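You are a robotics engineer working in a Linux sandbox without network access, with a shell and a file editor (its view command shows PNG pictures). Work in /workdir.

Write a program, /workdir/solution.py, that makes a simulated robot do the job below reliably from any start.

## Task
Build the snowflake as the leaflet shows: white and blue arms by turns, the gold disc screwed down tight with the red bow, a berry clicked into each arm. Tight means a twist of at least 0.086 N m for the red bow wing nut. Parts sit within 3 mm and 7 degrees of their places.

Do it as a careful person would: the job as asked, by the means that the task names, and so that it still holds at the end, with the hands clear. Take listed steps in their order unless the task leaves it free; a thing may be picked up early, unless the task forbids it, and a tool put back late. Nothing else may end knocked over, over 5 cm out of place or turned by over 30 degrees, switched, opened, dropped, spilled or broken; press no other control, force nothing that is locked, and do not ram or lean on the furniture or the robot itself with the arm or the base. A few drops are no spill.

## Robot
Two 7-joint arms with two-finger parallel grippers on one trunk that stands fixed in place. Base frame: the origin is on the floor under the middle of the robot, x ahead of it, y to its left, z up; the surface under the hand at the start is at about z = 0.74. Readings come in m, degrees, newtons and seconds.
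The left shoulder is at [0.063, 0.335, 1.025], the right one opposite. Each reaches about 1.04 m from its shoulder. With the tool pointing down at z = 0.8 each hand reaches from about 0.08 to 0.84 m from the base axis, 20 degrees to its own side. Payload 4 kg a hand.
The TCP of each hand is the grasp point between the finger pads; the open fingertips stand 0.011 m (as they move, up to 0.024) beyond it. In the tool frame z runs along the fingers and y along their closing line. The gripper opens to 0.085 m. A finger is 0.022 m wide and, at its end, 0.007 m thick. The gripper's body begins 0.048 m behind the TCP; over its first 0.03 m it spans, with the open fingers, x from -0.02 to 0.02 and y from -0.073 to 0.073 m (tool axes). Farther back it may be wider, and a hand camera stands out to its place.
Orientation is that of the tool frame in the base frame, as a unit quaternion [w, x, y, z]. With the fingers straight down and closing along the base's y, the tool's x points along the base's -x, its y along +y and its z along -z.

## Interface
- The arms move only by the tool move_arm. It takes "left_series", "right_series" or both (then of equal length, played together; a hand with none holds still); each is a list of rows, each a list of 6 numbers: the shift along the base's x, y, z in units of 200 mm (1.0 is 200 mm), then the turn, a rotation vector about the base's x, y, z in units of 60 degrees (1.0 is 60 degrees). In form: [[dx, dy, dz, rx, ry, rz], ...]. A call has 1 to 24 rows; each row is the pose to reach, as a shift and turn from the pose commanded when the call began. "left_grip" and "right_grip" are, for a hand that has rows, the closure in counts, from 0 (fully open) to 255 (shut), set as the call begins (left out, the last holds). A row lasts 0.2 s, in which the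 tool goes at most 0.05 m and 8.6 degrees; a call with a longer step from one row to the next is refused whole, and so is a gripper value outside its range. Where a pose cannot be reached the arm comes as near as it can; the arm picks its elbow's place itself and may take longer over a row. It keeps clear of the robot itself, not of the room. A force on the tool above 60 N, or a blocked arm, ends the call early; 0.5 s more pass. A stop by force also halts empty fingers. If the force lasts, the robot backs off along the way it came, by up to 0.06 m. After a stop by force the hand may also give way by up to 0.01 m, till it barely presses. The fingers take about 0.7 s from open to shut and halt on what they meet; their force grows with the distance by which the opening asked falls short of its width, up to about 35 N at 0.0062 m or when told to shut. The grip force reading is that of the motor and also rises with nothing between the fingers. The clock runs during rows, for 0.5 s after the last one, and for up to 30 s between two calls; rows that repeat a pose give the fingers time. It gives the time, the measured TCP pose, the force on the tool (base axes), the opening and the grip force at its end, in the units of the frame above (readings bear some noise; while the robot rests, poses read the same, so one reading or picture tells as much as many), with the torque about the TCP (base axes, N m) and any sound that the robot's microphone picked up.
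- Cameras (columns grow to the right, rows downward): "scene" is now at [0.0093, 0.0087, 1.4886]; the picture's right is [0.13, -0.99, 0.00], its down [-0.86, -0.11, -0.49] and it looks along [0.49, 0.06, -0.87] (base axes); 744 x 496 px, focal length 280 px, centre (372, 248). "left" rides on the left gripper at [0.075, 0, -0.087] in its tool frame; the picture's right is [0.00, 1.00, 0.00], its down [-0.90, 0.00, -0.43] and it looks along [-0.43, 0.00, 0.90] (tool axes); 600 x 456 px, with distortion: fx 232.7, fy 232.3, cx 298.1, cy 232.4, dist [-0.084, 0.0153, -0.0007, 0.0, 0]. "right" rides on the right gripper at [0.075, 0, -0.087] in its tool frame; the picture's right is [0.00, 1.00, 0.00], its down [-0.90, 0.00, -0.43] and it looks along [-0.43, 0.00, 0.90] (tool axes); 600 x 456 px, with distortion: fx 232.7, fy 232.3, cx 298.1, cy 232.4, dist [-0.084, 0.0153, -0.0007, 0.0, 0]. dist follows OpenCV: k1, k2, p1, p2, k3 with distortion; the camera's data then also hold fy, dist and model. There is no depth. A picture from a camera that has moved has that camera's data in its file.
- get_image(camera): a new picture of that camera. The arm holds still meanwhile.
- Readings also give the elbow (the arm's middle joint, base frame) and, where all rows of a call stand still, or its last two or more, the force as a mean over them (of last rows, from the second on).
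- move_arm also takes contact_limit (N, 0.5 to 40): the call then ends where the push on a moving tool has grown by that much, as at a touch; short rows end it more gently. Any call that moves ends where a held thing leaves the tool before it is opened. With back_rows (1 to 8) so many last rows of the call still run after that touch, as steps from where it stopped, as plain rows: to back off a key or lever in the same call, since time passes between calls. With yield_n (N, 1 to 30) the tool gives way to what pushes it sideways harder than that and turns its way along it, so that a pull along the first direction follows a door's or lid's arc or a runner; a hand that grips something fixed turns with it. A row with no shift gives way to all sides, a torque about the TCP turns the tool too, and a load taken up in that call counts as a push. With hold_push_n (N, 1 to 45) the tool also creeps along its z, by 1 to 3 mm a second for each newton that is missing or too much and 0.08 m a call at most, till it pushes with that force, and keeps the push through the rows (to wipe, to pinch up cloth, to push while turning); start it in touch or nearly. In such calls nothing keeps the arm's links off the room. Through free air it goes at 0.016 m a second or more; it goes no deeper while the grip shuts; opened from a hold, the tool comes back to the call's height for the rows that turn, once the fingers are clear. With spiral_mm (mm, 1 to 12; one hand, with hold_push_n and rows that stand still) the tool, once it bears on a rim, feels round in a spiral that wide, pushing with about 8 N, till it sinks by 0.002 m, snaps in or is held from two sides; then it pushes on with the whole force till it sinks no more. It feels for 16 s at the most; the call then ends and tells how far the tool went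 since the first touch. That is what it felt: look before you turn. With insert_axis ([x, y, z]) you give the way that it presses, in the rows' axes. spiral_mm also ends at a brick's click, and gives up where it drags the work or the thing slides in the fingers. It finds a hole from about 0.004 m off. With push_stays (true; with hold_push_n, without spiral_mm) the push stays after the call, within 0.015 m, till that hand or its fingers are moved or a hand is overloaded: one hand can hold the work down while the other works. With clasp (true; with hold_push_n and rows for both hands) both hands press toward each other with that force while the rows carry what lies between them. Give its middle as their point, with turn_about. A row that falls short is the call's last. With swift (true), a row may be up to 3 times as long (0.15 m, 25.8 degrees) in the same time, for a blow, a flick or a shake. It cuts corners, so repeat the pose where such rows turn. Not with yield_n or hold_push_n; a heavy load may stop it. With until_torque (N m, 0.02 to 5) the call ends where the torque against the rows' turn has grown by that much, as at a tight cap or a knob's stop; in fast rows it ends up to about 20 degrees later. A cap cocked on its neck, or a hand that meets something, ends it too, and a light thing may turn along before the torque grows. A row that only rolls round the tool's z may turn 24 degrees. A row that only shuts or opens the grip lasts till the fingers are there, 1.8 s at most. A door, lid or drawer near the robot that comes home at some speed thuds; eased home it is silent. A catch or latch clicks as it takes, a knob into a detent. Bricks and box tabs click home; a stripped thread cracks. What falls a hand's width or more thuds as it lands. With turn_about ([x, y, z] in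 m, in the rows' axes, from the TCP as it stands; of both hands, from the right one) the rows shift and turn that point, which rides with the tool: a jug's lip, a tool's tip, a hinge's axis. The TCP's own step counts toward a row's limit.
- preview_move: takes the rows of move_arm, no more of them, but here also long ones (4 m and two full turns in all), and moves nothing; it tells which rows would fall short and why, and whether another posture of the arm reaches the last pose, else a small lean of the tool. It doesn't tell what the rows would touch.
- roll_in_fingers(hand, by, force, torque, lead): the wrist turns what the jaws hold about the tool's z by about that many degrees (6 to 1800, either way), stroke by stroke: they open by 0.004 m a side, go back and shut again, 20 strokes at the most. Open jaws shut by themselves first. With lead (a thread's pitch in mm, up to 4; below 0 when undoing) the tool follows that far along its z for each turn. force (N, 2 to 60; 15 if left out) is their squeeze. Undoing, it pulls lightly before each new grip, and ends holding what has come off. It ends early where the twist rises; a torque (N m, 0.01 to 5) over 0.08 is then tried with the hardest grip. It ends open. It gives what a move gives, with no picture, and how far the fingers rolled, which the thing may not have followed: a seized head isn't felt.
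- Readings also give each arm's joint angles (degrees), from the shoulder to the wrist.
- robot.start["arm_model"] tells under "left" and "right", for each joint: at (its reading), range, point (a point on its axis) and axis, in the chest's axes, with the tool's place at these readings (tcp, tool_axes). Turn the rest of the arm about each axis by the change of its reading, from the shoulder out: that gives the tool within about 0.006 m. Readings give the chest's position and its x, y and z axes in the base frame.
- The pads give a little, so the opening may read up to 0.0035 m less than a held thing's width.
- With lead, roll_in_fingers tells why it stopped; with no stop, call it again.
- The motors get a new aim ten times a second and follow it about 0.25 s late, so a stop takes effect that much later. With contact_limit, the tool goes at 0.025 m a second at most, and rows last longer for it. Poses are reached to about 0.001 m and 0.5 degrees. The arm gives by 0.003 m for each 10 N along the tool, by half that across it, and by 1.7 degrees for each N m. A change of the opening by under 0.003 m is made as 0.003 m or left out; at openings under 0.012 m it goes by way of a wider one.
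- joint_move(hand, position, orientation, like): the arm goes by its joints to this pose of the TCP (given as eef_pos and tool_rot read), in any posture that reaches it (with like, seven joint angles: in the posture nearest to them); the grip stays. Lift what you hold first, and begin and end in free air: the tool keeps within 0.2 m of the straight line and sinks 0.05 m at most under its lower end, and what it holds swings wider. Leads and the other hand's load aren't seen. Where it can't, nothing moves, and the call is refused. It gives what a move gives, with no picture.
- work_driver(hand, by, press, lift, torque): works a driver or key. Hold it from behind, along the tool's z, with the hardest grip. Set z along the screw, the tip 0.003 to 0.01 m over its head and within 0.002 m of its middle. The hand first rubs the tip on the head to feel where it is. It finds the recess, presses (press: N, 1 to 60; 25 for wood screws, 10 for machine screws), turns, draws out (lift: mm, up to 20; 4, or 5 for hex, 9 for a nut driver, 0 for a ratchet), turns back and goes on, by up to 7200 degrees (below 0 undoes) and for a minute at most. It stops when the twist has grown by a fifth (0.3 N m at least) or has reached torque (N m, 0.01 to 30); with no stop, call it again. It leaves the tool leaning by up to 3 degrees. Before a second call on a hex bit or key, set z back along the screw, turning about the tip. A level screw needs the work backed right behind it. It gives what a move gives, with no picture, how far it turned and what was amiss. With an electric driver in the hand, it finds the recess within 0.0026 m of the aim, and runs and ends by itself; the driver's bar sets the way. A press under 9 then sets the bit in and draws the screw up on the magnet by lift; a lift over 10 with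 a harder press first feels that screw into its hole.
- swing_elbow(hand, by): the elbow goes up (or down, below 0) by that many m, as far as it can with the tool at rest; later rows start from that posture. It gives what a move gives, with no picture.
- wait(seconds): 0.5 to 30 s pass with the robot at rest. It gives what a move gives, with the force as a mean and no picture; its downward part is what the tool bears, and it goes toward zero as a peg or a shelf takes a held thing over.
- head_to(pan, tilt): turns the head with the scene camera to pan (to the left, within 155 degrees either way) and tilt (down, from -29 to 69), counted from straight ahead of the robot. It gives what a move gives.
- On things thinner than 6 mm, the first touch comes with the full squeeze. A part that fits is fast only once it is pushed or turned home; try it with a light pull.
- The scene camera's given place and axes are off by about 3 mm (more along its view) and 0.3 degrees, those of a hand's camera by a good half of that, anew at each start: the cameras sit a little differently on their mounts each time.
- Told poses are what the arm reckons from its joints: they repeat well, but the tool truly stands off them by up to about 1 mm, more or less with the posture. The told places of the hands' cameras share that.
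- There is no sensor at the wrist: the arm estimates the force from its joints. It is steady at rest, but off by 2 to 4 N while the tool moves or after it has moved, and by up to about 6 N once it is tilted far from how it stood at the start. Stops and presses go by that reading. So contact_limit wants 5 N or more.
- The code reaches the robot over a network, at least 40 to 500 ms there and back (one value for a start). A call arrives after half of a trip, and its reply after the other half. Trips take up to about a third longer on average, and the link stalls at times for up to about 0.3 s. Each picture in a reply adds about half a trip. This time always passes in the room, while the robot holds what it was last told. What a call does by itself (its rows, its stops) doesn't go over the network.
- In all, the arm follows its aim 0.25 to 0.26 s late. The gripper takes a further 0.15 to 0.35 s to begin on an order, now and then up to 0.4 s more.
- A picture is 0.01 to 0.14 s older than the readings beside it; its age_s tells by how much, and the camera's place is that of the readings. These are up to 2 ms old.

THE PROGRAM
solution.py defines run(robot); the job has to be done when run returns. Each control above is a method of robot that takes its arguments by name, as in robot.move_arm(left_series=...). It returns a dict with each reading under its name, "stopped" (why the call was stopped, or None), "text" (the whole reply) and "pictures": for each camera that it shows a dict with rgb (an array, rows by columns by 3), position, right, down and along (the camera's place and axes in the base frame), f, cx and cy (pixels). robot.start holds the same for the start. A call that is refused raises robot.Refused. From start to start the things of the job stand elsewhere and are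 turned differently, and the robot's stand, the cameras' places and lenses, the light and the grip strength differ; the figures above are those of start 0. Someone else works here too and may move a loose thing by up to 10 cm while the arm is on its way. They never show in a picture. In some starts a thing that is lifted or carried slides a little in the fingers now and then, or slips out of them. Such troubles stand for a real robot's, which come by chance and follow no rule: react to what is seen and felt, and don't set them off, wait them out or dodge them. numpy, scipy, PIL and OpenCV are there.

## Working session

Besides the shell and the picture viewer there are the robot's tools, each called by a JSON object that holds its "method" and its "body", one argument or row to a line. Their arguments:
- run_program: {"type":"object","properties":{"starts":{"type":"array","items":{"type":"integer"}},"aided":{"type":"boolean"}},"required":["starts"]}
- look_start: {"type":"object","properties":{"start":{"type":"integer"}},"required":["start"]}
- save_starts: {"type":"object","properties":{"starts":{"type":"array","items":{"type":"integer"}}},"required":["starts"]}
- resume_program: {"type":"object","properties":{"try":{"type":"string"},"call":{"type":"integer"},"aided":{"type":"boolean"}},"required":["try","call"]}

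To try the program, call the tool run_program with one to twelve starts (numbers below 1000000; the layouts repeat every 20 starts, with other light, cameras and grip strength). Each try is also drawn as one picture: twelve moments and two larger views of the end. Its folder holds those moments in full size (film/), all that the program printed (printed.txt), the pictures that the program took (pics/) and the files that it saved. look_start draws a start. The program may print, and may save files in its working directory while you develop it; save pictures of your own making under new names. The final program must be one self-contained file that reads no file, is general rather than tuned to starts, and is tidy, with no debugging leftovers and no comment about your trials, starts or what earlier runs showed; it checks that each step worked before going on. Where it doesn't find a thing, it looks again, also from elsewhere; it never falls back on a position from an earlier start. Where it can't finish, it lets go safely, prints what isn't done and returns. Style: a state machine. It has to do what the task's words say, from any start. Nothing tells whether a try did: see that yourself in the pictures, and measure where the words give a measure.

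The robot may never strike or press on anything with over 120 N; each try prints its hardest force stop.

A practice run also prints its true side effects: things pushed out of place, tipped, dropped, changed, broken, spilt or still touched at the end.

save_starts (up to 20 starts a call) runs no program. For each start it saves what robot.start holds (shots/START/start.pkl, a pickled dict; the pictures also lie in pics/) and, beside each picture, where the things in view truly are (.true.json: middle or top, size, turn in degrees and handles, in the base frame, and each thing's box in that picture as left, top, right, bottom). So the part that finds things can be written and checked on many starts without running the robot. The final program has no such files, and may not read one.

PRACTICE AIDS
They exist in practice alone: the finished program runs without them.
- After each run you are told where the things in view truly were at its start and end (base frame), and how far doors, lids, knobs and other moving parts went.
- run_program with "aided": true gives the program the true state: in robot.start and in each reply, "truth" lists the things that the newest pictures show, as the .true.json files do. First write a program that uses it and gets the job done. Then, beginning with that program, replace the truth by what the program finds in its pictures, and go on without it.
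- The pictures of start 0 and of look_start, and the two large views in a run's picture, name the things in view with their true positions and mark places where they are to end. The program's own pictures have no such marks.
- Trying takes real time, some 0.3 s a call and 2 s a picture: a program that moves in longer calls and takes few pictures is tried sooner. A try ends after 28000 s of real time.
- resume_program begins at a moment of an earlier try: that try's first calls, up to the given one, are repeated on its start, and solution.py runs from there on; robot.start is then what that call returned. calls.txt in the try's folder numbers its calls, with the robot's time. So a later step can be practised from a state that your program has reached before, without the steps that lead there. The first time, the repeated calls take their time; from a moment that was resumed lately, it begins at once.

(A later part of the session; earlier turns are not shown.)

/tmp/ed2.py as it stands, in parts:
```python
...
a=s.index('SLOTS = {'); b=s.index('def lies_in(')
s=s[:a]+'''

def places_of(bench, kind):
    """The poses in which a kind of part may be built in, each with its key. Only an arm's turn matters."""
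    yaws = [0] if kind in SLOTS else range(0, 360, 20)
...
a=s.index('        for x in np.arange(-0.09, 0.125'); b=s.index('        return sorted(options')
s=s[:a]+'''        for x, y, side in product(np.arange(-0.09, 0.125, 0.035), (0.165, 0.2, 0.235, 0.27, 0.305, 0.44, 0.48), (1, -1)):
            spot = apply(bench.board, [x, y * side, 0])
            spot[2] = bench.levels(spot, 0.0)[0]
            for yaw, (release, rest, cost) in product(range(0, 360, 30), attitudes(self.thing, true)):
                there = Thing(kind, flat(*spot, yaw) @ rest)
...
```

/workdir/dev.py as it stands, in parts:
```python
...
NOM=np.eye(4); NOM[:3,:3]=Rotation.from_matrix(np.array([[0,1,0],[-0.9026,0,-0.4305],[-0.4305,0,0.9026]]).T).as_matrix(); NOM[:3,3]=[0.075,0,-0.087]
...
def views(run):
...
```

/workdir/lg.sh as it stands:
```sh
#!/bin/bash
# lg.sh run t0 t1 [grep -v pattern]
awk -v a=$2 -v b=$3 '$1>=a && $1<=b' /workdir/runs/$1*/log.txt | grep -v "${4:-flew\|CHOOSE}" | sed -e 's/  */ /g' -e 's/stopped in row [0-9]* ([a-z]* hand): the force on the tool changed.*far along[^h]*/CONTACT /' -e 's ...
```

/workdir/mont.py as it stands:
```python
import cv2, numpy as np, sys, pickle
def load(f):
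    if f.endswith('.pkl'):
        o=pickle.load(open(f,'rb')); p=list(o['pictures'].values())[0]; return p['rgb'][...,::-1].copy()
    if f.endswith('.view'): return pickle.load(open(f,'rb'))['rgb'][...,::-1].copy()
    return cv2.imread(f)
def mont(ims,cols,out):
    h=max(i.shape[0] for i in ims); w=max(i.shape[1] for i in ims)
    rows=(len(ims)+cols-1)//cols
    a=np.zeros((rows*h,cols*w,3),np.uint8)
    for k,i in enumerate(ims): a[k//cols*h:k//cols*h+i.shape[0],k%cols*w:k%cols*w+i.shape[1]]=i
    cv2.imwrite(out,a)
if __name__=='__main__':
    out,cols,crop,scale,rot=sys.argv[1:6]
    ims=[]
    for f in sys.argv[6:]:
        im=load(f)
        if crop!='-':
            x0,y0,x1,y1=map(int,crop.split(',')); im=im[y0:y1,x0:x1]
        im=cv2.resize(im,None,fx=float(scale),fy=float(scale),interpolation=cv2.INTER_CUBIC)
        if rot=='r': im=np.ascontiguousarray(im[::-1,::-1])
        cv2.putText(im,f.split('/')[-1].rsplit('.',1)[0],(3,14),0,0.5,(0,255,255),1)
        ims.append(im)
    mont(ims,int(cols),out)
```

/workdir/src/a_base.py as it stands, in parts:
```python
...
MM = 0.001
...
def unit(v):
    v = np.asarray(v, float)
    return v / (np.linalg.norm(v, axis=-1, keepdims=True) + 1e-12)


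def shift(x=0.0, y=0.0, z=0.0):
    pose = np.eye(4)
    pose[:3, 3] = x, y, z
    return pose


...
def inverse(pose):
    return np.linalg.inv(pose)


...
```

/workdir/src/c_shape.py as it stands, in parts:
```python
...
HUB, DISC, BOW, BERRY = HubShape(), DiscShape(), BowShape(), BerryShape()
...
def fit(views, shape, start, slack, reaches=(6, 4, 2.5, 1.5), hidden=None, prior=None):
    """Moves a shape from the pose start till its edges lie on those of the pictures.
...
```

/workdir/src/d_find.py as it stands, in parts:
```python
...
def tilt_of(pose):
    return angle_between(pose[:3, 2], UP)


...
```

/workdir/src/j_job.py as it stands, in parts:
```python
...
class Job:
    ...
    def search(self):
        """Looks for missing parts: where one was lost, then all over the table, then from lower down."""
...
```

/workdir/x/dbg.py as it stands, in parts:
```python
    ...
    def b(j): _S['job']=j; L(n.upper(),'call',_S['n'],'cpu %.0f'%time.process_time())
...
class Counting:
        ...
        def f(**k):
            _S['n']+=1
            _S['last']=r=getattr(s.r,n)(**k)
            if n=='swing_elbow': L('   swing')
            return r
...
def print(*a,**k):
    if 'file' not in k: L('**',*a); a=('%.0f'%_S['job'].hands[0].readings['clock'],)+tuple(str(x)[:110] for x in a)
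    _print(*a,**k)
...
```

View /workdir/o.png

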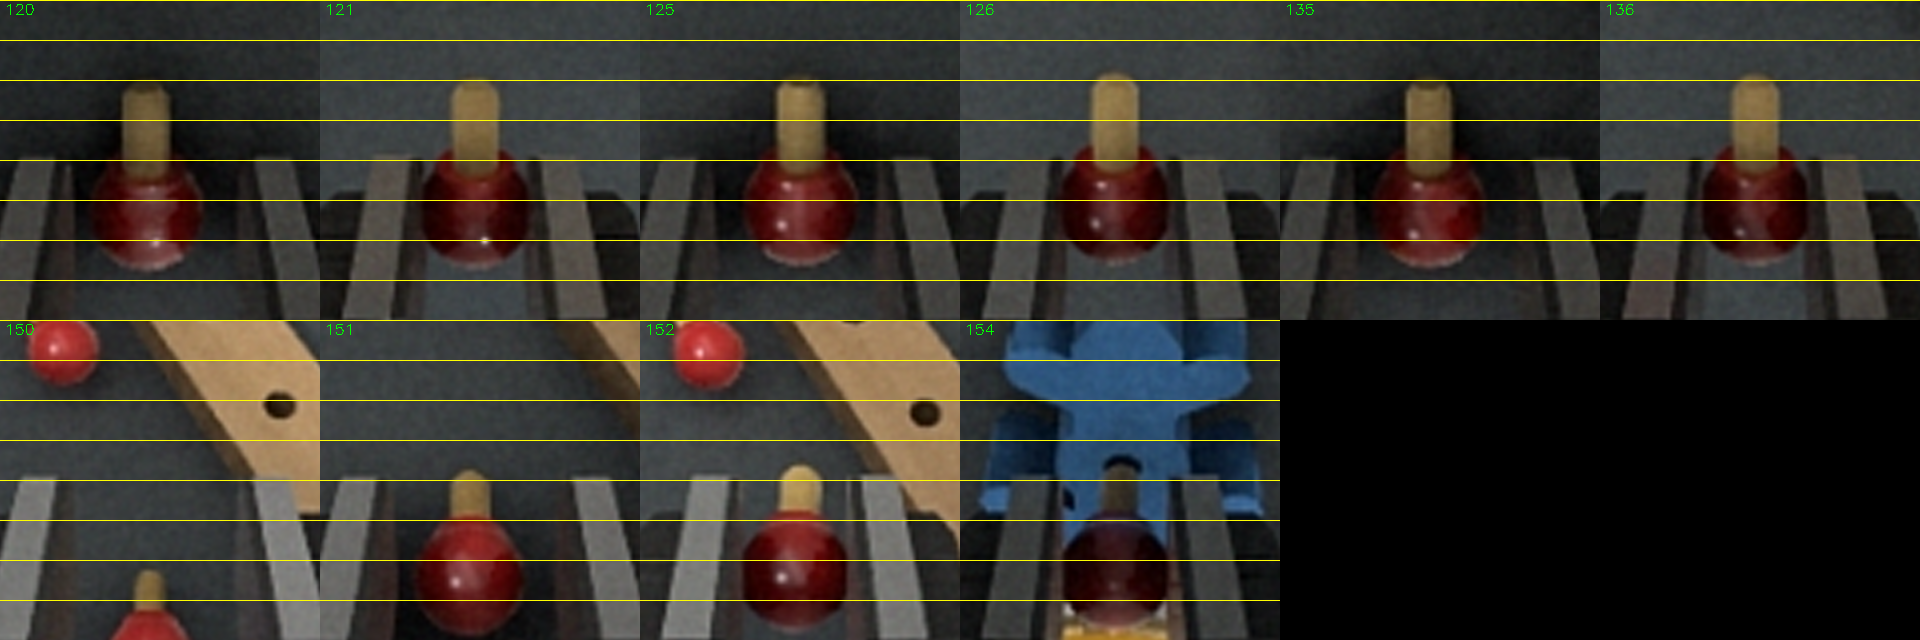

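```bash
cd /workdir && cat > x/t15.py <<'E'
from dev import *
import re,sys
def P(a,b):
    p=shift(*np.array(a.split(),float)*MM); p[:3,:3]=Rotation.from_euler('ZYX',np.array(b.split(),float),degrees=True).as_matrix(); return p
for run in sys.argv[1:]:
  V=views(run); d=glob.glob(f'runs/{run}*')[0]; st=0
  for l in open(d+'/log.txt'):
    m=re.search(r'plan (\w+) \[(.*?)\] ypr\[(.*?)\]',l)
    if m: kind=m[1]; thing=P(m[2],m[3])
    if ' PICK' in l and kind=='berry': st=1
    m=re.search(r'look (\d+)',l)
    if m and st==1:
        v=V[int(m[1])]; f=fit([v],BERRY,thing,(2,2,.3,1,1,4)); pre=inverse(v.tool)@f.pose; st=2; i=m[1]; t1=v.tool; w=f.pose
    elif m and st==2: v2=V[int(m[1])]; st=3
    m=re.search(r'held \[(.*?)\] ypr\[(.*?)\]',l)
    if m and st==3:
        h=P(m[1],m[2]); st=0
        back=inverse(shift(z=-.05)@v2.tool)@w
        ray=unit((pre-NOM)[:3,3]); perp=np.array([ray[2],0,-ray[0]])
        print(i,'tilt %3.0f'%(180-tilt_of(t1)),'pre',(pre[:3,3]*1e3).round(1),'settled',(back[:3,3]*1e3).round(1),'held',(h[:3,3]*1e3).round(1),'perp %.1f'%((h-back)[:3,3]@perp*1e3),'m %.2f'%f.match)
E
./py x/t15.py 024_start51 024_start40
```

```text
17 tilt   0 pre [ 4.1  0.3 20.2] settled [ 4.1  0.  19.9] held [ 3.4 -0.4 21.5] perp 0.3 m 0.94
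102 tilt  55 pre [-4.5  0.6 20.7] settled [-4.6  0.1 20.7] held [-5.1 -0.5 22. ] perp 0.3 m 0.86
112 tilt  55 pre [-7.1 -2.5 19.8] settled [-6.8 -0.5 19.8] held [-6.2 -1.  20.2] perp 0.7 m 0.77
120 tilt   0 pre [ 3.2 -2.2 20.6] settled [ 3.  -2.  20.1] held [ 3.2 -1.  21.2] perp 0.7 m 0.96
125 tilt   0 pre [ 4.2 -0.3 20.1] settled [ 4.7 -1.  19.8] held [ 3.  -1.1 22.3] perp -0.1 m 0.97
130 tilt   0 pre [ 4.5  0.3 20. ] settled [ 4.  -1.6 20.3] held [ 3.1 -0.9 22.4] perp 0.3 m 0.97
135 tilt   0 pre [ 3.9 -2.1 20.2] settled [ 4.3 -2.  20.6] held [ 2.8 -1.2 23.2] perp 0.1 m 0.97
140 tilt  55 pre [-4.8 -2.2 21.4] settled [-4.7 -2.  20.9] held [-5.3 -1.  22.3] perp 0.3 m 0.97
146 tilt   0 pre [ 2.8  0.4 19.4] settled [ 3.  -0.1 20.9] held [ 3.1 -1.1 20.2] perp -0.3 m 1.00
151 tilt  55 pre [-5.3 -2.  21.1] settled [-5.5 -1.8 21. ] held [-5.9 -0.9 23.7] perp 1.3 m 0.95
157 tilt   0 pre [ 2.1  0.5 20.1] settled [ 2.6  0.4 19.7] held [ 2.3 -1.  20.7] perp 0.3 m 0.95
162 tilt   0 pre [ 2.6  0.5 19.5] settled [ 2.6 -0.4 21. ] held [ 3.4 -1.1 20.2] perp 0.2 m 0.86
167 tilt  55 pre [-6.7 -1.  19.5] settled [-6.9 -1.1 19.1] held [-6.  -1.  18.8] perp 0.5 m 0.97
181 tilt   0 pre [-6.6 -2.1 20. ] settled [-7.  -2.4 20. ] held [-7.6 -1.  20.3] perp -0.3 m 0.93
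186 tilt  55 pre [-5.3 -1.9 20.7] settled [-4.8 -1.8 20.7] held [-5.8 -0.9 21.8] perp -0.2 m 0.94
198 tilt   0 pre [-0.5  3.2 18.9] settled [-0.3  3.6 18.6] held [-0.6  4.7 18.7] perp -0.2 m 0.86
203 tilt   0 pre [ 2.9 -2.2 20.1] settled [ 2.8 -2.1 20.6] held [ 2.8 -1.1 21. ] perp 0.3 m 0.92
208 tilt   0 pre [ 1.7 -0.  20. ] settled [ 2.9 -0.6 19.7] held [ 3.5 -1.  19.1] perp 0.1 m 0.89
223 tilt  55 pre [-6.4 -2.1 19.9] settled [-6.7 -1.2 18.6] held [-5.3 -1.1 18.1] perp 0.8 m 0.91
48 tilt   0 pre [ 3.5  0.4 19.7] settled [ 2.7 -0.3 20.3] held [ 2.3  0.1 20. ] perp -0.4 m 1.00
88 tilt   0 pre [-0.1  0.2 19.3] settled [ 0.1  1.1 20.5] held [-0.  0. 20.] perp -0.4 m 0.47
94 tilt   0 pre [ 2.6  0.6 19.1] settled [ 2.9  0.5 19.9] held [ 3.2  1.  17.5] perp -1.1 m 0.86
99 tilt  55 pre [-5.7  0.7 20.2] settled [-6.1  1.  20.6] held [-5.9  0.9 19.9] perp -0.3 m 0.94
107 tilt  55 pre [-5.5  0.7 20.2] settled [-5.8  0.3 20.6] held [-5.8  0.  20.2] perp -0.2 m 1.00
115 tilt   0 pre [ 4.3 -0.6 20.4] settled [ 3.   0.4 20.8] held [ 2.7  0.1 22. ] perp 0.4 m 0.80
120 tilt   0 pre [ 4.1  0.1 20. ] settled [ 3.  -0.4 19.8] held [ 3.2  0.1 19.4] perp -0.0 m 0.97
125 tilt  55 pre [-5.6  0.  20.8] settled [-5.8 -0.6 21. ] held [-5.6  0.1 20.6] perp -0.1 m 0.99
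134 tilt   0 pre [ 0.4  7.6 18.5] settled [-0.2  6.8 19.4] held [ 0.5  6.2 18.1] perp -0.1 m 0.94
139 tilt   0 pre [ 4.1  1.1 20.3] settled [ 3.7  1.6 20.6] held [ 3.6  1.  21. ] perp 0.1 m 0.89
144 tilt  55 pre [-5.7  0.7 20.4] settled [-6.   0.6 20.3] held [-5.3  1.  19.3] perp 0.0 m 0.89
154 tilt   0 pre [ 0.2  5.7 19. ] settled [ 0.1  6.3 19.2] held [-0.4  5.5 19.1] perp -0.4 m 0.70
159 tilt   0 pre [ 3.5  0.9 19.9] settled [ 3.3  0.7 20.3] held [ 3.1  1.  19.7] perp -0.5 m 0.94
164 tilt  55 pre [-5.8  1.5 20.1] settled [-5.9 -0.2 20.8] held [-6.3  0.9 21.6] perp 0.2 m 0.95
```

```bash
cd /workdir && sed -n '629,636p' runs/024_start51/calls.txt | cut -c1-330; grep -n "look 13[56] " -A1 runs/024_start51/log.txt | sed -e 's/  */ /g' | cut -c1-150
```

```text
629 847.5 s move_arm
630 849.8 s move_arm
631 849.9 s get_image
632 851.1 s move_arm
633 852.5 s move_arm
634 852.7 s get_image
635 853.0 s preview_move
636 855.3 s move_arm
615: 849.8 look 135 call 631 left [577. 78.5 776.7] ypr[ 58.5 0.2 -179.7] gap 0.0236
616- 851.1 grip 12.0 -> 15.2 17.0
617: 852.5 look 136 call 634 left [576.7 78.2 827.1] ypr[ 58.5 0.2 -179.9] gap 0.0152
618- 852.5 held [ 2.8 -1.2 23.2] ypr[ 21.6 -89.2 -21. ] m 0.91 [0.8 1. ]
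```

```bash
cd /workdir && W=190 ./lg.sh 024_start51 305 350 "look\|held\|seat\|CHOOSE" | tail -22; W=190 ./lg.sh 024_start51 1451 1490 "look\|held\|seat\|CHOOSE" | head -14
```

```text
 305.4 saw missing ['disc']
 305.4 PLACE call 226 cpu 30
 308.0 flew right [527.4 -150.3 831.1] ypr[-100. 0.2 179.6] [31. 40. 16. 93. -14. 50. -109.]
 316.3 sink 23.8 of 26.5 [0.6 0.9 3.6] CONTACT he tool got 
 317.6 grip 42.0 -> 42.0 0.1
 319.0 sight ('disc', 0) [-0.5 -1.1 0.4] ypr[-0. -0.8 0.5] m 0.87 seen 1.00
 319.0 plan bow [472.3 -518.5 748.1] ypr[179. 2.1 -89. ] d0.23 right cost 6.3 g1.0 key None tool [471.3 -536.7 764.8] ypr[91.5 -50. 176.7] place [473.1 -457.6 752.1] ypr[0. 0. -15.]
 319.0 APPROACH call 243 cpu 38
 319.0 swing
 328.1 flew right [527.8 -151.3 846.9] ypr[-99.8 0.2 179.6] [31. 38. 17. 92. -14. 52. -109.]
 333.1 flew right [359.5 -450.1 999.8] ypr[-0. -0.3 -179.8] [-32. 6. -11. 110. 1. 64. 21.]
 334.4 repose right [-25. 6. -3. 110. 0. 65. 22.]
 339.7 flew right [471.2 -536.8 814.9] ypr[91.3 -49.9 177.1] [-62. 65. -30. 71. -11. 81. 135.]
 339.7 saw bow[472, -519, 749]t95 missing []
 339.7 plan bow [471.6 -519.2 749.2] ypr[178.4 -7.9 -95.5] d0.17 right cost 19.5 g1.0 key None tool [473.9 -526.2 767.6] ypr[88.4 0. -172.1] place [507.9 -308.8 756. ] ypr[180. 0. -90.]
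 339.7 APPROACH call 250 cpu 45
 349.6 flew right [473.9 -526. 818. ] ypr[88.3 0.1 -172.2] [-31. 41. -12. 94. 13. 54. 101.]
 349.6 saw bow[471, -520, 745]t87 missing []
 349.6 plan bow [471.5 -520.5 744.6] ypr[175.9 -2.1 -87.3] d0.17 right cost 19.4 g1.0 key None tool [471.7 -527.5 764.2] ypr[85.9 0. -177.9] place [507.9 -308.8 756. ] ypr[180. 0. -90.]
 349.6 PICK call 253 cpu 50
1451.2 flew left [527.4 33.9 822.4] ypr[-89.1 -54.9 -179.7] [-23. 64. -47. 102. -34. 25. 119.]
1451.2 saw ber[530, 18, 757]t72 missing []
1451.2 plan berry [529.5 17.8 756.6] ypr[91.2 72.2 0.2] d0.18 left cost 2.2 g0.0 key ('berry', 5) tool [529.3 31. 773. ] ypr[-89. -55. 180.] place [568. -220.1 774.5] ypr[-80. 0. 0.]
1451.2 PICK call 1038 cpu 196
1455.4 flew left [529. 31.1 801.1] ypr[-89.1 -54.9 -179.7] [-23. 67. -47. 101. -33. 23. 120.]
1457.7 sink 28.0 of 28.0 [0. -1. 0.5] None 
1460.0 grip 12.0 -> 15.6 17.5
1461.6 PLACE call 1046 cpu 197
1461.6 swing
1464.3 flew left [529.5 29.9 823. ] ypr[-88.7 -55.2 179.8] [-3. 53. -14. 102. -72. 47. 146.]
1469.4 flew left [359.7 449.4 1001. ] ypr[-0.1 0. -179.9] [4. 5. 28. 111. -2. 65. 25.]
1471.5 repose left [-18. 5. 4. 110. -0. 65. 23.]
1476.8 flew left [567.6 -211.1 816.9] ypr[100. 16.7 -179.8] [48. 63. 16. 47. -29. 60. -130.]
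1480.8 sink 5.7 of 7.0 [-0.4 0.4 1.6] None 
```

```bash
cd /workdir && wc -l src/* && cat src/a_base.py src/e_hand.py
```

```text
  168 src/a_base.py
  121 src/b_view.py
  304 src/c_shape.py
  232 src/d_find.py
  222 src/e_hand.py
  169 src/f_bench.py
  267 src/g_plan.py
   60 src/h_pilot.py
  269 src/i_skills.py
  264 src/j_job.py
 2076 total
"""Builds the foam snowflake: six arms into the hub, the gold disc, the red bow, six berries.

Lengths are in metres and angles in degrees. A pose is a 4 x 4 matrix in the base frame.
"""
from copy import copy
from dataclasses import dataclass, replace
from enum import Enum
from functools import lru_cache, partial
from itertools import product, takewhile

import cv2
import numpy as np
from scipy.ndimage import map_coordinates
from scipy.spatial import ConvexHull
from scipy.spatial.transform import Rotation

MM = 0.001
UP = np.array([0.0, 0.0, 1.0])

# The kit. Heights count from the top of the work board.
TABLE_Z = 0.74
BOARD_THICK = 9 * MM
BOARD_BOX = (-0.14, 0.16, -0.36, 0.36)         # x and y limits, seen from the hub
RACK_BOX = (0.088, 0.112, 0.16, 0.34)
RACK_TOP = 14 * MM
HUB_TOP = 17 * MM
STUD_TOP = 40 * MM
ARM_THICK = 18 * MM
ARM_SPAN = 48.7 * MM                           # across the long branches, where it is gripped
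ARM_SEAT = 70.0 * MM                           # from the hub's axis to a seated arm's grip point
ARM_TAIL = -44.2 * MM
ARM_HOLE = 10.8 * MM
DISC_RADIUS = 35.3 * MM
DISC_HEIGHT = 14 * MM
BOSS_WIDTH = 29 * MM
BOW_LENGTH = 42 * MM
BOW_HEIGHT = 14 * MM
THREAD_PITCH = 1 * MM
BALL_RADIUS = 7.6 * MM
STEM_RADIUS = 2.95 * MM
STEM_TIP = 19 * MM                             # from the middle of a berry's ball
BERRY_SEAT = 7.5 * MM                          # the ball's middle over the face that it sits on
RESTING_DIP = 17.0                             # a lying berry rests level, or with its stem dipped by this
LEAFLET_SIZE = (0.193, 0.42, 0.265)
LEAFLET_LEAN = 0.15                            # how far its top stands behind its foot


# ---------------------------------------------------------------- poses

def unit(v):
    v = np.asarray(v, float)
    return v / (np.linalg.norm(v, axis=-1, keepdims=True) + 1e-12)


def shift(x=0.0, y=0.0, z=0.0):
    pose = np.eye(4)
    pose[:3, 3] = x, y, z
    return pose


def spin(rotvec):
    """The pose of a turn by a rotation vector in degrees."""
    pose = np.eye(4)
    pose[:3, :3] = Rotation.from_rotvec(rotvec, degrees=True).as_matrix()
    return pose


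def turn(axis, angle):
    i, j = {"x": (1, 2), "y": (2, 0), "z": (0, 1)}[axis]
    pose = np.eye(4)
    pose[i, i] = pose[j, j] = np.cos(np.radians(angle))
    pose[j, i] = np.sin(np.radians(angle))
    pose[i, j] = -pose[j, i]
    return pose


def placed(pose, position):
    """The same orientation at another position."""
    pose = pose.copy()
    pose[:3, 3] = position
    return pose


def inverse(pose):
    return np.linalg.inv(pose)


def apply(pose, points):
    return np.asarray(points, float) @ pose[:3, :3].T + pose[:3, 3]


def turn_between(a, b):
    """The rotation vector, in base axes, that takes pose a's orientation to pose b's."""
    return Rotation.from_matrix(b[:3, :3] @ a[:3, :3].T).as_rotvec(degrees=True)


def close_to(a, b, distance, angle):
    return np.linalg.norm((a - b)[:3, 3]) < distance and np.linalg.norm(turn_between(a, b)) < angle


def angle_between(u, v):
    return float(np.degrees(np.arccos(np.clip(unit(u) @ unit(v), -1, 1))))


def turn_onto(u, v):
    """The shortest turn that takes direction u to direction v."""
    return spin(unit(np.cross(u, v)) * angle_between(u, v))


def heading(v):
    return float(np.degrees(np.arctan2(v[1], v[0])))


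def wrap(angle, period=360.0):
    return (angle + period / 2) % period - period / 2


def flat(x, y, z, yaw=0.0):
    return shift(x, y, z) @ turn("z", yaw)


def pointing_down(yaw, tilt=0.0):
    """A tool orientation with the camera at the side opposite to the heading yaw.

    A tilt swings the fingertips toward the camera's side, so that the camera goes up.
    """
    return turn("z", yaw) @ turn("y", 180 + tilt)


def yaw_of(tool):
    return heading(-tool[:3, 0])


def apart(a, b):
    """The level distance between two positions."""
    return float(np.hypot(*(np.asarray(a)[:2] - np.asarray(b)[:2])))


def box(x0, x1, y0, y1, z0, z1):
    return np.array([[x, y, z] for x in (x0, x1) for y in (y0, y1) for z in (z0, z1)], float)


def rectangle(x0, x1, y0, y1):
    return np.array([[x0, y0], [x1, y0], [x1, y1], [x0, y1]])


def ring(radius, z, count=24):
    a = np.arange(count) * 2 * np.pi / count
    return np.c_[radius * np.cos(a), radius * np.sin(a), np.full(count, z)]


def prism(outline, z0, z1):
    outline = np.asarray(outline, float)
    return np.vstack([np.c_[outline, np.full(len(outline), z)] for z in (z0, z1)])


def surface(pieces, spacing):
    """Points that cover the faces of convex pieces."""
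    points = []
    for piece in pieces:
        for corners in piece[ConvexHull(piece).simplices]:
            n = int(np.ceil(np.linalg.norm(corners - np.roll(corners, 1, 0), axis=1).max() / spacing))
            i, j = np.nonzero(np.add.outer(np.arange(n + 1), np.arange(n + 1)) <= n)
            points.append(np.c_[i, j, n - i - j] @ corners / n)
    points = np.vstack(list(pieces) + points)
    return points[np.unique(np.round(points / spacing), axis=0, return_index=True)[1]]


# ---------------------------------------------------------------- the robot

GIVE = 0.3 * MM         # by how much an arm gives way for each newton


class Setback(Exception):
    """A step did not work out; the job looks again and retries."""


class Linkage:
    """An arm's kinematics, to choose postures that keep clear of limits and singularities."""
    UPPER_ARM, FOREARM, WRIST = 0.4207, 0.3143, 0.3095

    def __init__(self, model, chest):
        self.limits = np.radians(model["range"])
        self.shoulder = np.array(model["point"][1]) + chest
        rotation, self.signs = np.eye(3), []
        for axis, angle in zip(unit(model["axis"]), model["at"]):
            self.signs.append(np.sign(np.sum(rotation @ axis)))
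            rotation = rotation @ spin(-angle * axis)[:3, :3]
        self.stretched = rotation @ np.array(model["tool_axes"]).T      # the tool's axes with all joints at 0

    def posture(self, pose):
        """The joints that reach a pose with the elbow up; None if it is out of reach."""
        wrist = pose[:3, 3] - self.WRIST * pose[:3, 2]
        reach = wrist - self.shoulder
        cosine = (reach @ reach - self.UPPER_ARM ** 2 - self.FOREARM ** 2) / (2 * self.UPPER_ARM * self.FOREARM)
        if abs(cosine) > 1 or wrist[0] < 0.2:
            return None
        bend, swing = np.arccos(cosine), np.arctan2(reach[1], reach[0])
        lift = (np.arctan2(np.hypot(*reach[:2]), reach[2])
                - np.arctan2(self.FOREARM * np.sin(bend), self.UPPER_ARM + self.FOREARM * cosine))
        forearm = turn("z", np.degrees(swing)) @ turn("y", np.degrees(lift + bend))
        m = forearm[:3, :3].T @ pose[:3, :3] @ self.stretched.T
        twist, nod = np.arctan2(m[1, 2], m[0, 2]), np.arccos(np.clip(m[2, 2], -1, 1))
        return np.array([swing, lift, 0.0, bend, twist, nod, np.arctan2(m[2, 1], -m[2, 0])]) * self.signs

    def strain(self, q):
        """How awkward a posture is: about 0 for an easy one, infinite for one that is not to be used."""
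        if q is None:
            return np.inf
        rooms = np.degrees(np.minimum(q - self.limits[:, 0], self.limits[:, 1] - q))
        rooms[3] *= 3
        elbow, wrist = np.degrees(q[3]), abs(np.degrees(q[5]))
        if rooms.min() < 6 or elbow < 20:
            return np.inf
        return (max(0, 35 - rooms.min()) / 12 + max(0, 45 - elbow) / 12 + max(0, 30 - wrist) / 8
                + max(0, abs(q[4]) - 1.6) ** 2)


def blend(a, b, share, extra_yaw=0.0):
    """A pose on the way from a to b: it swings about the vertical, by extra_yaw more, and tilts."""
    x, y, z, w = Rotation.from_matrix(b[:3, :3] @ a[:3, :3].T).as_quat(canonical=True)
    yaw = np.degrees(2 * np.arctan2(z, w))
    tilt = turn_between(a, turn("z", -yaw) @ b)
    pose = turn("z", (yaw + extra_yaw) * share) @ spin(tilt * share) @ a
    return placed(pose, a[:3, 3] + (b - a)[:3, 3] * share)


def line(a, b, step=0.04, extra_yaw=0.0):
    """The poses of the rows that lead from a to b."""
    swing = 8 * np.linalg.norm(turn_between(a, blend(a, b, 1 / 8, extra_yaw)))
    count = max(1, int(np.ceil(np.linalg.norm((b - a)[:3, 3]) / step)), int(np.ceil(swing / 7.8)))
    return [blend(a, b, (i + 1) / count, extra_yaw) for i in range(count)]


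class Hand:
    """One arm with its gripper and camera. aim is the pose that it was last told to hold."""

    def __init__(self, robot, name, readings):
        self.robot, self.name, self.readings = robot, name, readings
        self.side = 1 if name == "left" else -1
        self.linkage = Linkage(readings["arm_model"][name], np.array(readings["chest position"]))
        self.aim = self.pose
        self.mount = inverse(self.pose) @ View(readings["pictures"][name]).pose
        self.mount_error = np.zeros(3)
        self.load = None
        self.heard = ""

    def reading(self, key):
        return np.array(self.readings[f"{self.name}_{key}"], float)

    @property
    def pose(self):
        pose = shift(*self.reading("eef_pos"))
        pose[:3, :3] = Rotation.from_quat(np.roll(self.reading("tool_rot"), -1)).as_matrix()
        return pose

    @property
    def gap(self):
        return float(self.reading("finger_gap"))

    @property
    def joints(self):
        return np.radians(self.reading("joint angles"))

    @property
    def parking(self):
        return placed(pointing_down(180), [0.36, 0.45 * self.side, 1.0])

    def strain(self, pose):
        """How awkward a pose is for this arm; it stays away from where the other one is parked."""
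        if min(pose[1, 3] * self.side, apply(pose, [0, 0, -Linkage.WRIST])[1] * self.side) < -0.27:
            return np.inf
        return self.linkage.strain(self.linkage.posture(pose))

    def path_strain(self, poses):
        """How awkward the arm gets on its way through these poses; its last joint must not wind up."""
        postures = [self.linkage.posture(pose) for pose in poses]
        rolls = np.unwrap([self.joints[6]] + [q[6] for q in postures if q is not None])
        wound_up = abs(rolls[-1]) > np.pi
        return np.inf if wound_up else 0.3 * min(max(map(self.linkage.strain, postures)), 12.0)

    def easy_yaw(self, position):
        """The yaw of a hand pointing down at which its last joint is in the middle of its range."""
        return 180 + heading(np.asarray(position)[:2] - self.linkage.shoulder[:2])

    def call(self, control, **arguments):
        reply = getattr(self.robot, control)(**arguments)
        self.readings.update(reply)
        self.heard += " ".join(row for row in reply["text"].split("\n") if row.startswith("heard"))
        return reply

    def look(self):
        picture = dict(self.robot.get_image(camera=self.name)["pictures"][self.name])
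        picture["position"] = picture["position"] - self.pose[:3, :3] @ self.mount_error
        return View(picture, shift(*-self.mount_error) @ self.mount, self.gap)

    def series(self, poses):
        rows, swing = [], np.zeros(3)
        for pose in poses:
            short = turn_between(self.aim, pose)
            swing = min(short, short - 360 * unit(short), key=lambda way: np.linalg.norm(way - swing))
            rows.append([*(pose - self.aim)[:3, 3] / 0.2, *swing / 60])
        return {f"{self.name}_series": rows}

    def can_follow(self, poses):
        few = [poses[i] for i in np.unique(np.linspace(0, len(poses) - 1, 24).round().astype(int))]
        return f"{self.name} hand would fall short" not in self.robot.preview_move(**self.series(few))

    def follow(self, poses, gap=None, **options):
        """Runs through the poses, one to a row. Returns why it was stopped, or None."""
        grip = {} if gap is None else {f"{self.name}_grip": int(np.clip(round(256 - gap / 0.0851 * 255), 0, 255))}
        while poses:
            count = 1
            while count < min(24, len(poses)) and np.linalg.norm(turn_between(self.aim, poses[count])) < 165:
                count += 1
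            batch, poses = poses[:count], poses[count:]
            stopped = self.call("move_arm", **self.series(batch), **grip, **options)["stopped"]
            if not stopped and not close_to(self.pose, batch[-1], 15 * MM, 5):
                stopped = "it fell short"
            self.aim, grip = self.pose if stopped else batch[-1], {}
            if stopped:
                return stopped
        return None

    def travel(self, poses, gap=None):
        """Runs through poses in free air."""
        stopped = self.follow(poses, gap)
        if stopped:
            raise Setback(f"the {self.name} hand was stopped: {stopped}")

    def move(self, pose, step=0.015, gap=None):
        self.travel(line(self.aim, pose, step), gap)

    def rise(self, height, gap=None):
        self.move(shift(z=height) @ self.aim, gap=gap)

    def sink(self, depth, force, step=4 * MM):
        """Goes down till it has gone that deep or meets that force. Returns how far it has gone."""
        start = self.pose[2, 3]
        self.follow(line(self.aim, shift(z=-depth) @ self.aim, step), contact_limit=force)
        return start - self.pose[2, 3]

    def push(self, depth, force, step=1.5 * MM):
        """Pushes down step by step to that depth or force, and eases off. A snap ends it; tells if there was one."""
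        start, rest = self.pose[2, 3], self.reading("force")[2]
        self.heard = ""
        for _ in range(int((depth + force * GIVE) / step)):
            self.move(shift(z=-step) @ self.aim)
            if "snap" in self.heard or start - self.pose[2, 3] > depth or self.reading("force")[2] - rest > force:
                break
        self.move(shift(z=self.pose[2, 3] - self.aim[2, 3]) @ self.aim)
        return "snap" in self.heard

    def roll(self, angle, centre, lead=0.0):
        """Turns about the vertical through centre, following a right-hand thread with that lead."""
        upright = np.linalg.norm(self.aim[:2, 2]) < 0.005 and apart(centre, self.aim[:3, 3]) < 0.3 * MM
        count = int(np.ceil(abs(angle) / (20 if upright else 8))) or 1
        self.travel([flat(*centre + UP * lead * a / 360, a) @ shift(*-centre) @ self.aim
                     for a in np.arange(1, count + 1) * angle / count])

    def grip(self, gap):
        self.follow([self.aim], gap)
        return self.gap

    def settle(self, pose, within=0.6 * MM):
        """Moves to a pose nearby and takes out what the joints' friction leaves of the way."""
        for _ in range(3):
            if close_to(self.pose, pose, within, 0.8):
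                return
            swing = spin(turn_between(self.pose, pose))
            self.move(placed(swing @ self.aim, (self.aim + pose - self.pose)[:3, 3]))
            if not close_to(self.aim, self.pose, 1 * MM, 1.0):
                self.aim = self.pose

    def raise_elbow(self, sag):
        """Turns of the hand let the elbow sag to a side; this brings it up if it is out by more than sag."""
        if abs(np.sin(self.joints[1]) * np.sin(self.joints[2])) > np.sin(np.radians(sag)):
            self.call("swing_elbow", hand=self.name, by=0.3)

    def repose(self, pose):
        """Goes to a pose in free air by the joints, into the posture with the elbow up."""
        x, y, z, w = Rotation.from_matrix(pose[:3, :3]).as_quat()
        try:
            reply = self.call("joint_move", hand=self.name, position=pose[:3, 3].tolist(), orientation=[w, x, y, z],
                              like=np.degrees(self.linkage.posture(pose)).tolist())
        except self.robot.Refused:
            return
        self.aim = self.pose if reply["stopped"] else pose
```

```bash
cd /workdir && cat src/i_skills.py
```

```text
# ---------------------------------------------------------------- handling the parts

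HOVER = 50 * MM
HALF_TURN = 180.0


@dataclass
class Load:
    thing: Thing
    grasp: Grasp
    pose: np.ndarray        # in the tool frame
    misses: int = 0


@dataclass
class Fitting:
    """How a kind of part is brought over its place."""
    anchor: tuple           # the point that has to meet its counterpart
    lift: float             # the height over its seat at which it hangs free
    within: float           # how near it has to come
    askew: float            # by how many degrees it may be off
    slack: tuple            # how far it may have slid in the fingers


ARM_FITTING = Fitting((-35 * MM, 0, -ARM_THICK), 19.5 * MM, 0.6 * MM, 1.2, (3, 2, 3, 3, 5, 3))
FITTINGS = {"white": ARM_FITTING, "blue": ARM_FITTING,
            "disc": Fitting((0, 0, 0), 24.5 * MM, 0.4 * MM, 2.0, (0.5, 1, 2, 0.5, 2, 0.01)),
            "bow": Fitting((0, 0, 0), 10.5 * MM, 0.4 * MM, 3.5, (0.1, 1, 2, 0.3, 1, 0.3)),
            "berry": Fitting((0, 0, -STEM_TIP), 14 * MM, 0.5 * MM, 3.0, (0.05, 1, 2, 2, 1, 0.5))}


def held_thing(hand, view, pixels=1.6):
    """The thing in the hand. Its pose there is revised if the picture shows it off by more than these pixels.

    A small thing does not show how far away it is, so it is taken to slide with its weight: along z here.
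    """
    load, kind = hand.load, hand.load.thing.kind
    if not load.grasp.widths[0] < hand.gap < load.grasp.widths[1]:
        raise Setback(f"the {NAMES[kind]} is not in the fingers")
    squash = hand.gap / ARM_SPAN if load.grasp.builds else 1.0
    shape = ArmShape(ARMS[kind].mix, squash) if kind in SLOTS else AnyColour(SHAPES[kind])
    frame = turn_onto(UP, [max(0.0, -view.tool[2, 0]), 0, -view.tool[2, 2]])
    near, expected, slack = view.within(view.tool @ frame), inverse(frame) @ load.pose, FITTINGS[kind].slack
    options = dict(slack=slack, hidden=[view.fingers * (kind == "disc")], reaches=(3, 2, 1.5))
    seen = fit([near], shape, expected, **options)
    if not seen.good(0.7):
        slid = [placed(turn("y", angle * slack[4]) @ expected, expected[:3, 3] + [x * slack[0] * MM, 0, z * MM])
                for x, z, angle in product((-1, 1), (-3, 0, 3, 6, 9), (-2, 0, 2))]
        other = best_fit([near], shape, slid, **options)
        seen = other if other.match > seen.match + 0.15 else seen
    moved = near.project(apply(seen.pose, CLOUDS[kind])) - near.project(apply(expected, CLOUDS[kind]))
    if seen.good(0.55) and (kind in SLOTS or np.linalg.norm(moved, axis=1).max() > pixels):
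        load.pose = frame @ seen.pose
    elif kind in SLOTS and not seen.good(0.3):
        raise Setback(f"the {NAMES[kind]} is not to be seen in the fingers")
    return Thing(kind, view.tool @ load.pose)


class Skills:
    """Picking parts up, laying them down and building them in."""

    def __init__(self, bench, pilot):
        self.bench, self.pilot = bench, pilot

    def pick(self, plan):
        hand, thing, grasp = plan.hand, plan.thing, plan.grasp
        self.pilot.go(hand, shift(z=28 * MM) @ grasp.tool, grasp.opening)
        hand.settle(shift(z=28 * MM) @ grasp.tool, 1 * MM)
        if hand.sink(28 * MM, 6) < 25 * MM:
            raise Setback(f"the fingers met something on the way to the {NAMES[thing.kind]}")
        shape = AnyColour(DISC) if thing.kind == "disc" else SHAPES[thing.kind]
        seen = fit([hand.look()], shape, thing.pose, (2, 2, 0.3, 1, 1, 0.01 if thing.kind == "disc" else 4))
        if not seen.good(0.4, 0.2):
            raise Setback(f"the {NAMES[thing.kind]} is not between the fingers")
        tool = placed(grasp.tool, grasp.tool[:3, 3] + (seen.pose - thing.pose)[:3, 3] * [1, 1, 0])
        hand.settle(shift(z=max(0.0, hand.pose[2, 3] - tool[2, 3])) @ tool, 1 * MM)
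        in_tool = inverse(hand.pose) @ seen.pose
        in_tool[1, 3] = (inverse(grasp.tool) @ thing.pose)[1, 3]
        for gap in grasp.squeezes:
            hand.grip(gap)
        if not grasp.widths[0] < hand.gap < grasp.widths[1]:
            raise Setback(f"the fingers did not close on the {NAMES[thing.kind]}")
        self.bench.loose.remove(thing)
        hand.load = Load(thing, grasp, in_tool)
        hand.rise(HOVER)
        held_thing(hand, hand.look(), 0.0)

    def release(self, hand, height=HOVER):
        """Opens the fingers and lifts them clear."""
        opening, hand.load = hand.load.grasp.opening, None
        hand.grip(opening)
        hand.rise(height)

    def lay(self, hand, place):
        thing = hand.load.thing
        self.pilot.go(hand, shift(z=25 * MM) @ place @ inverse(hand.load.pose))
        pose = held_thing(hand, hand.look()).pose
        hand.sink(pose[2, 3] - place[2, 3], 5)
        thing.pose, thing.distance = hand.pose @ hand.load.pose, np.inf
        thing.layings += 1
        self.bench.loose.append(thing)
        self.release(hand)
        self.bench.observe(hand.look())

    def seat(self, view, key, held=None):
        """The pose in which a part is to sit, measured from the part that takes it."""
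        bench = self.bench
        if key[0] in ("arm", "disc"):
            bench.update_hub(view, held)
            return bench.slot(key[1]) if key[0] == "arm" else bench.hub @ shift(z=ARM_THICK - HUB_TOP)
        if key[0] == "bow":
            base, slack, offset = bench.built["disc", 0], (2, 2, 0.1, 0.1, 0.1, 0.01), (0, 0, DISC_HEIGHT)
        else:
            base, slack, offset = bench.built["arm", key[1]], (2, 2, 0.7, 1, 1.5, 3), (ARM_HOLE, 0, BERRY_SEAT)
        seen = bench.measure(view, base.kind, base.pose, slack, held)
        if not seen.good(0.5, 0.2):
            return shift(*apply(base.pose, offset))
        base.pose = levelled(seen.pose, base.kind, base.pose)
        return shift(*apply(seen.pose, offset))

    def bring(self, hand, key, place):
        """Brings the held part right over its seat, going by pictures that show both.

        After a miss it aims a little to the front or the back, where the pictures are the least sure.
        """
        kind = hand.load.thing.kind
        fitting = FITTINGS[kind]
        self.pilot.go(hand, shift(z=fitting.lift + 10 * MM) @ place @ inverse(hand.load.pose))
        aside = unit(hand.aim[:3, 0] * [1, 1, 0]) * (0, 1, -1)[hand.load.misses % 3] * MM
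        for attempt in range(8):
            view = hand.look()
            held = held_thing(hand, view)
            seat = self.seat(view, key, held)
            swing = spin(turn_between(held.pose, seat)) if kind in SLOTS else turn_onto(held.pose[:3, 2], UP)
            askew = not close_to(swing, np.eye(4), MM, fitting.askew * (1 + attempt / 4))
            anchor, target = apply(held.pose, fitting.anchor), apply(seat, fitting.anchor) + UP * fitting.lift + aside
            over = apart(anchor, target) < fitting.within * (1 + attempt / 6) and abs(anchor - target)[2] < 1.2 * MM
            if over and not askew:
                return
            tool = shift(*target) @ (swing if askew else np.eye(4)) @ shift(*-anchor) @ hand.aim
            if askew and self.bench.relief(0.0).room(apply(tool, hand_cloud(hand.gap))) < 5 * MM:
                raise Setback(f"the {NAMES[kind]} has turned too far in the fingers")
            hand.move(tool)
        raise Setback(f"the {NAMES[kind]} does not come to rest over its place")

    def sight(self, view, kind, key):
        """A part of the snowflake as a picture shows it, and its seat; the part is None if it is not there."""
        seat = self.seat(view, key, self.bench.built.get(key))
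        if kind == "bow":
            starts = [seat @ flat(0, 0, z * MM, yaw) for yaw in range(0, 180, 20) for z in (0, 5)]
            seen = best_fit([view], BOW, starts, (0.3, 0.3, 3, 1, 1, 20))
        elif kind == "berry":
            seen = standing_berry(view, seat[:3, 3], None)
        else:
            seen = self.bench.measure(view, kind, seat, (2, 2, 2, 3, 3, 4 if kind in SLOTS else 0.01))
        return seen.pose if seen.good(0.5, 0.25) else None, seat

    def seated(self, hand, kind, key):
        """Looks at a part in the snowflake and notes where it is. Returns its pose as seen from its seat."""
        pose, seat = self.sight(hand.look(), kind, key)
        if pose is None:
            self.bench.built.pop(key, None)
            raise Setback(f"the {NAMES[kind]} is not to be seen in its place")
        self.bench.built.setdefault(key, Thing(kind, pose)).pose = levelled(pose, kind, seat)
        return inverse(seat) @ pose

    def press(self, hand, point, depth, force):
        """Presses on a point with the shut fingertips."""
        over = placed(pointing_down(hand.easy_yaw(point)), point + UP * (fingertip(0) + 5 * MM))
        self.pilot.go(hand, over, 0.0)
        hand.settle(over)
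        hand.rise(-2 * MM)
        hand.push(3 * MM + depth, force)
        hand.rise(HOVER)
        hand.grip(50 * MM)

    def build_arm(self, hand, key, place):
        kind = hand.load.thing.kind
        self.bring(hand, key, place)
        if hand.sink(ARM_FITTING.lift, 7) < ARM_FITTING.lift - 6 * MM:
            raise Setback("the arm does not go into its slot")
        self.release(hand)
        for presses_left in (2, 1, 0):
            off = self.seated(hand, kind, key)
            in_slot, tail = apart(off[:3, 3], [0, 0]) < 3 * MM, apply(off, [-30 * MM, 0, 0])
            if in_slot and tail[2] < 1.5 * MM and tilt_of(off) < 3:
                return
            if in_slot and presses_left:
                self.press(hand, apply(self.bench.slot(key[1]), tail), tail[2] + 2 * MM, 6)
        del self.bench.built[key]
        raise Setback("the arm does not sit in its slot")

    def build_disc(self, hand, key, place):
        self.bring(hand, key, place)
        lift = FITTINGS["disc"].lift
        if hand.sink(lift + 2 * MM, 7) < lift - 4 * MM:
            raise Setback("the disc does not go down over the stud")
        self.release(hand)
        if not close_to(self.seated(hand, "disc", key), np.eye(4), 4 * MM, 6):
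            del self.bench.built[key]
            raise Setback("the disc does not sit on the stud")

    def build_bow(self, hand, key, place):
        """Sets the bow on the stud and starts its thread."""
        easy, lift = hand.easy_yaw(place[:3, 3]), FITTINGS["bow"].lift
        self.bring(hand, key, place @ turn("z", easy + 120 - yaw_of(place @ inverse(hand.load.pose))))
        if not 1.5 * MM < hand.sink(lift, 6, 3 * MM) < lift - 1 * MM:
            raise Setback("the bow does not meet the stud")
        try:
            hand.roll(-210, apply(hand.pose, hand.load.pose[:3, 3]), THREAD_PITCH)
        finally:
            self.release(hand, 20 * MM)
        self.seated(hand, "bow", key)

    def build_berry(self, hand, key, place):
        """Sets the stem into the hole and pushes the berry home, as far as the fingers have room."""
        self.bring(hand, key, place)
        gone = hand.sink(7 * MM, 6, 2 * MM)
        if gone < 4.5 * MM:
            raise Setback("the berry's stem does not find the hole")
        room = self.bench.relief(1.5 * MM).room(apply(hand.pose, hand_cloud(hand.gap)))
        try:
            snapped = hand.push(min(FITTINGS["berry"].lift + 2 * MM - gone, room), 22)
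        finally:
            self.release(hand)
        if snapped:
            home = self.seated(hand, "berry", key)[2, 3] < 2.5 * MM
            self.bench.built[key].fast = home
        else:
            self.bench.observe(hand.look())

    def fasten_bow(self, hand, key):
        """Screws the bow down by half turns, till it twists out of line with the fingers.

        Held by the wings' ends with 20 N, that takes some 0.3 N m: well over what counts as tight.
        """
        bow = self.bench.built[key]
        centre = apply(self.bench.built["disc", 0].pose, [0, 0, DISC_HEIGHT + 27 * MM])
        easy = hand.easy_yaw(centre)
        self.pilot.go(hand, placed(pointing_down(easy + 60), centre + UP * 25 * MM), 53 * MM)
        self.seated(hand, "bow", key)
        for _ in range(22):
            yaw = easy + 60 + wrap(heading(bow.pose[:3, 0]) + 30 - easy, HALF_TURN)
            hand.roll(yaw - easy - wrap(yaw_of(hand.aim) - easy), centre)
            hand.settle(placed(pointing_down(yaw), centre))
            hand.aim = placed(pointing_down(yaw), centre)
            width = hand.grip(39 * MM)
            if abs(width - BOW_LENGTH) > 1.5 * MM:
                raise Setback("the fingers did not close on the bow's wings")
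            while yaw > easy - 70 and abs(hand.gap - width) < 0.5 * MM:
                hand.roll(-30, centre, THREAD_PITCH)
                yaw -= 30
            hand.grip(53 * MM)
            height = self.seated(hand, "bow", key)[2, 3]
            if abs(wrap(heading(bow.pose[:3, 0]) + 90 - yaw, HALF_TURN)) > 12:
                hand.rise(30 * MM)
                bow.fast = height < 2.5 * MM
                return

    def fasten_berry(self, hand, key):
        """Presses on a berry that stands in its hole, till it clicks or bears the whole force at its seat."""
        berry = self.bench.built[key]
        over = berry.position + UP * (HOVER + 20 * MM)
        self.pilot.go(hand, placed(pointing_down(hand.easy_yaw(over)), over), 50 * MM)
        height = self.seated(hand, "berry", key)[2, 3]
        self.press(hand, berry.position + UP * BALL_RADIUS, max(height, 0.0) + 3 * MM, 30)
        berry.fast = self.seated(hand, "berry", key)[2, 3] < 2 * MM
```

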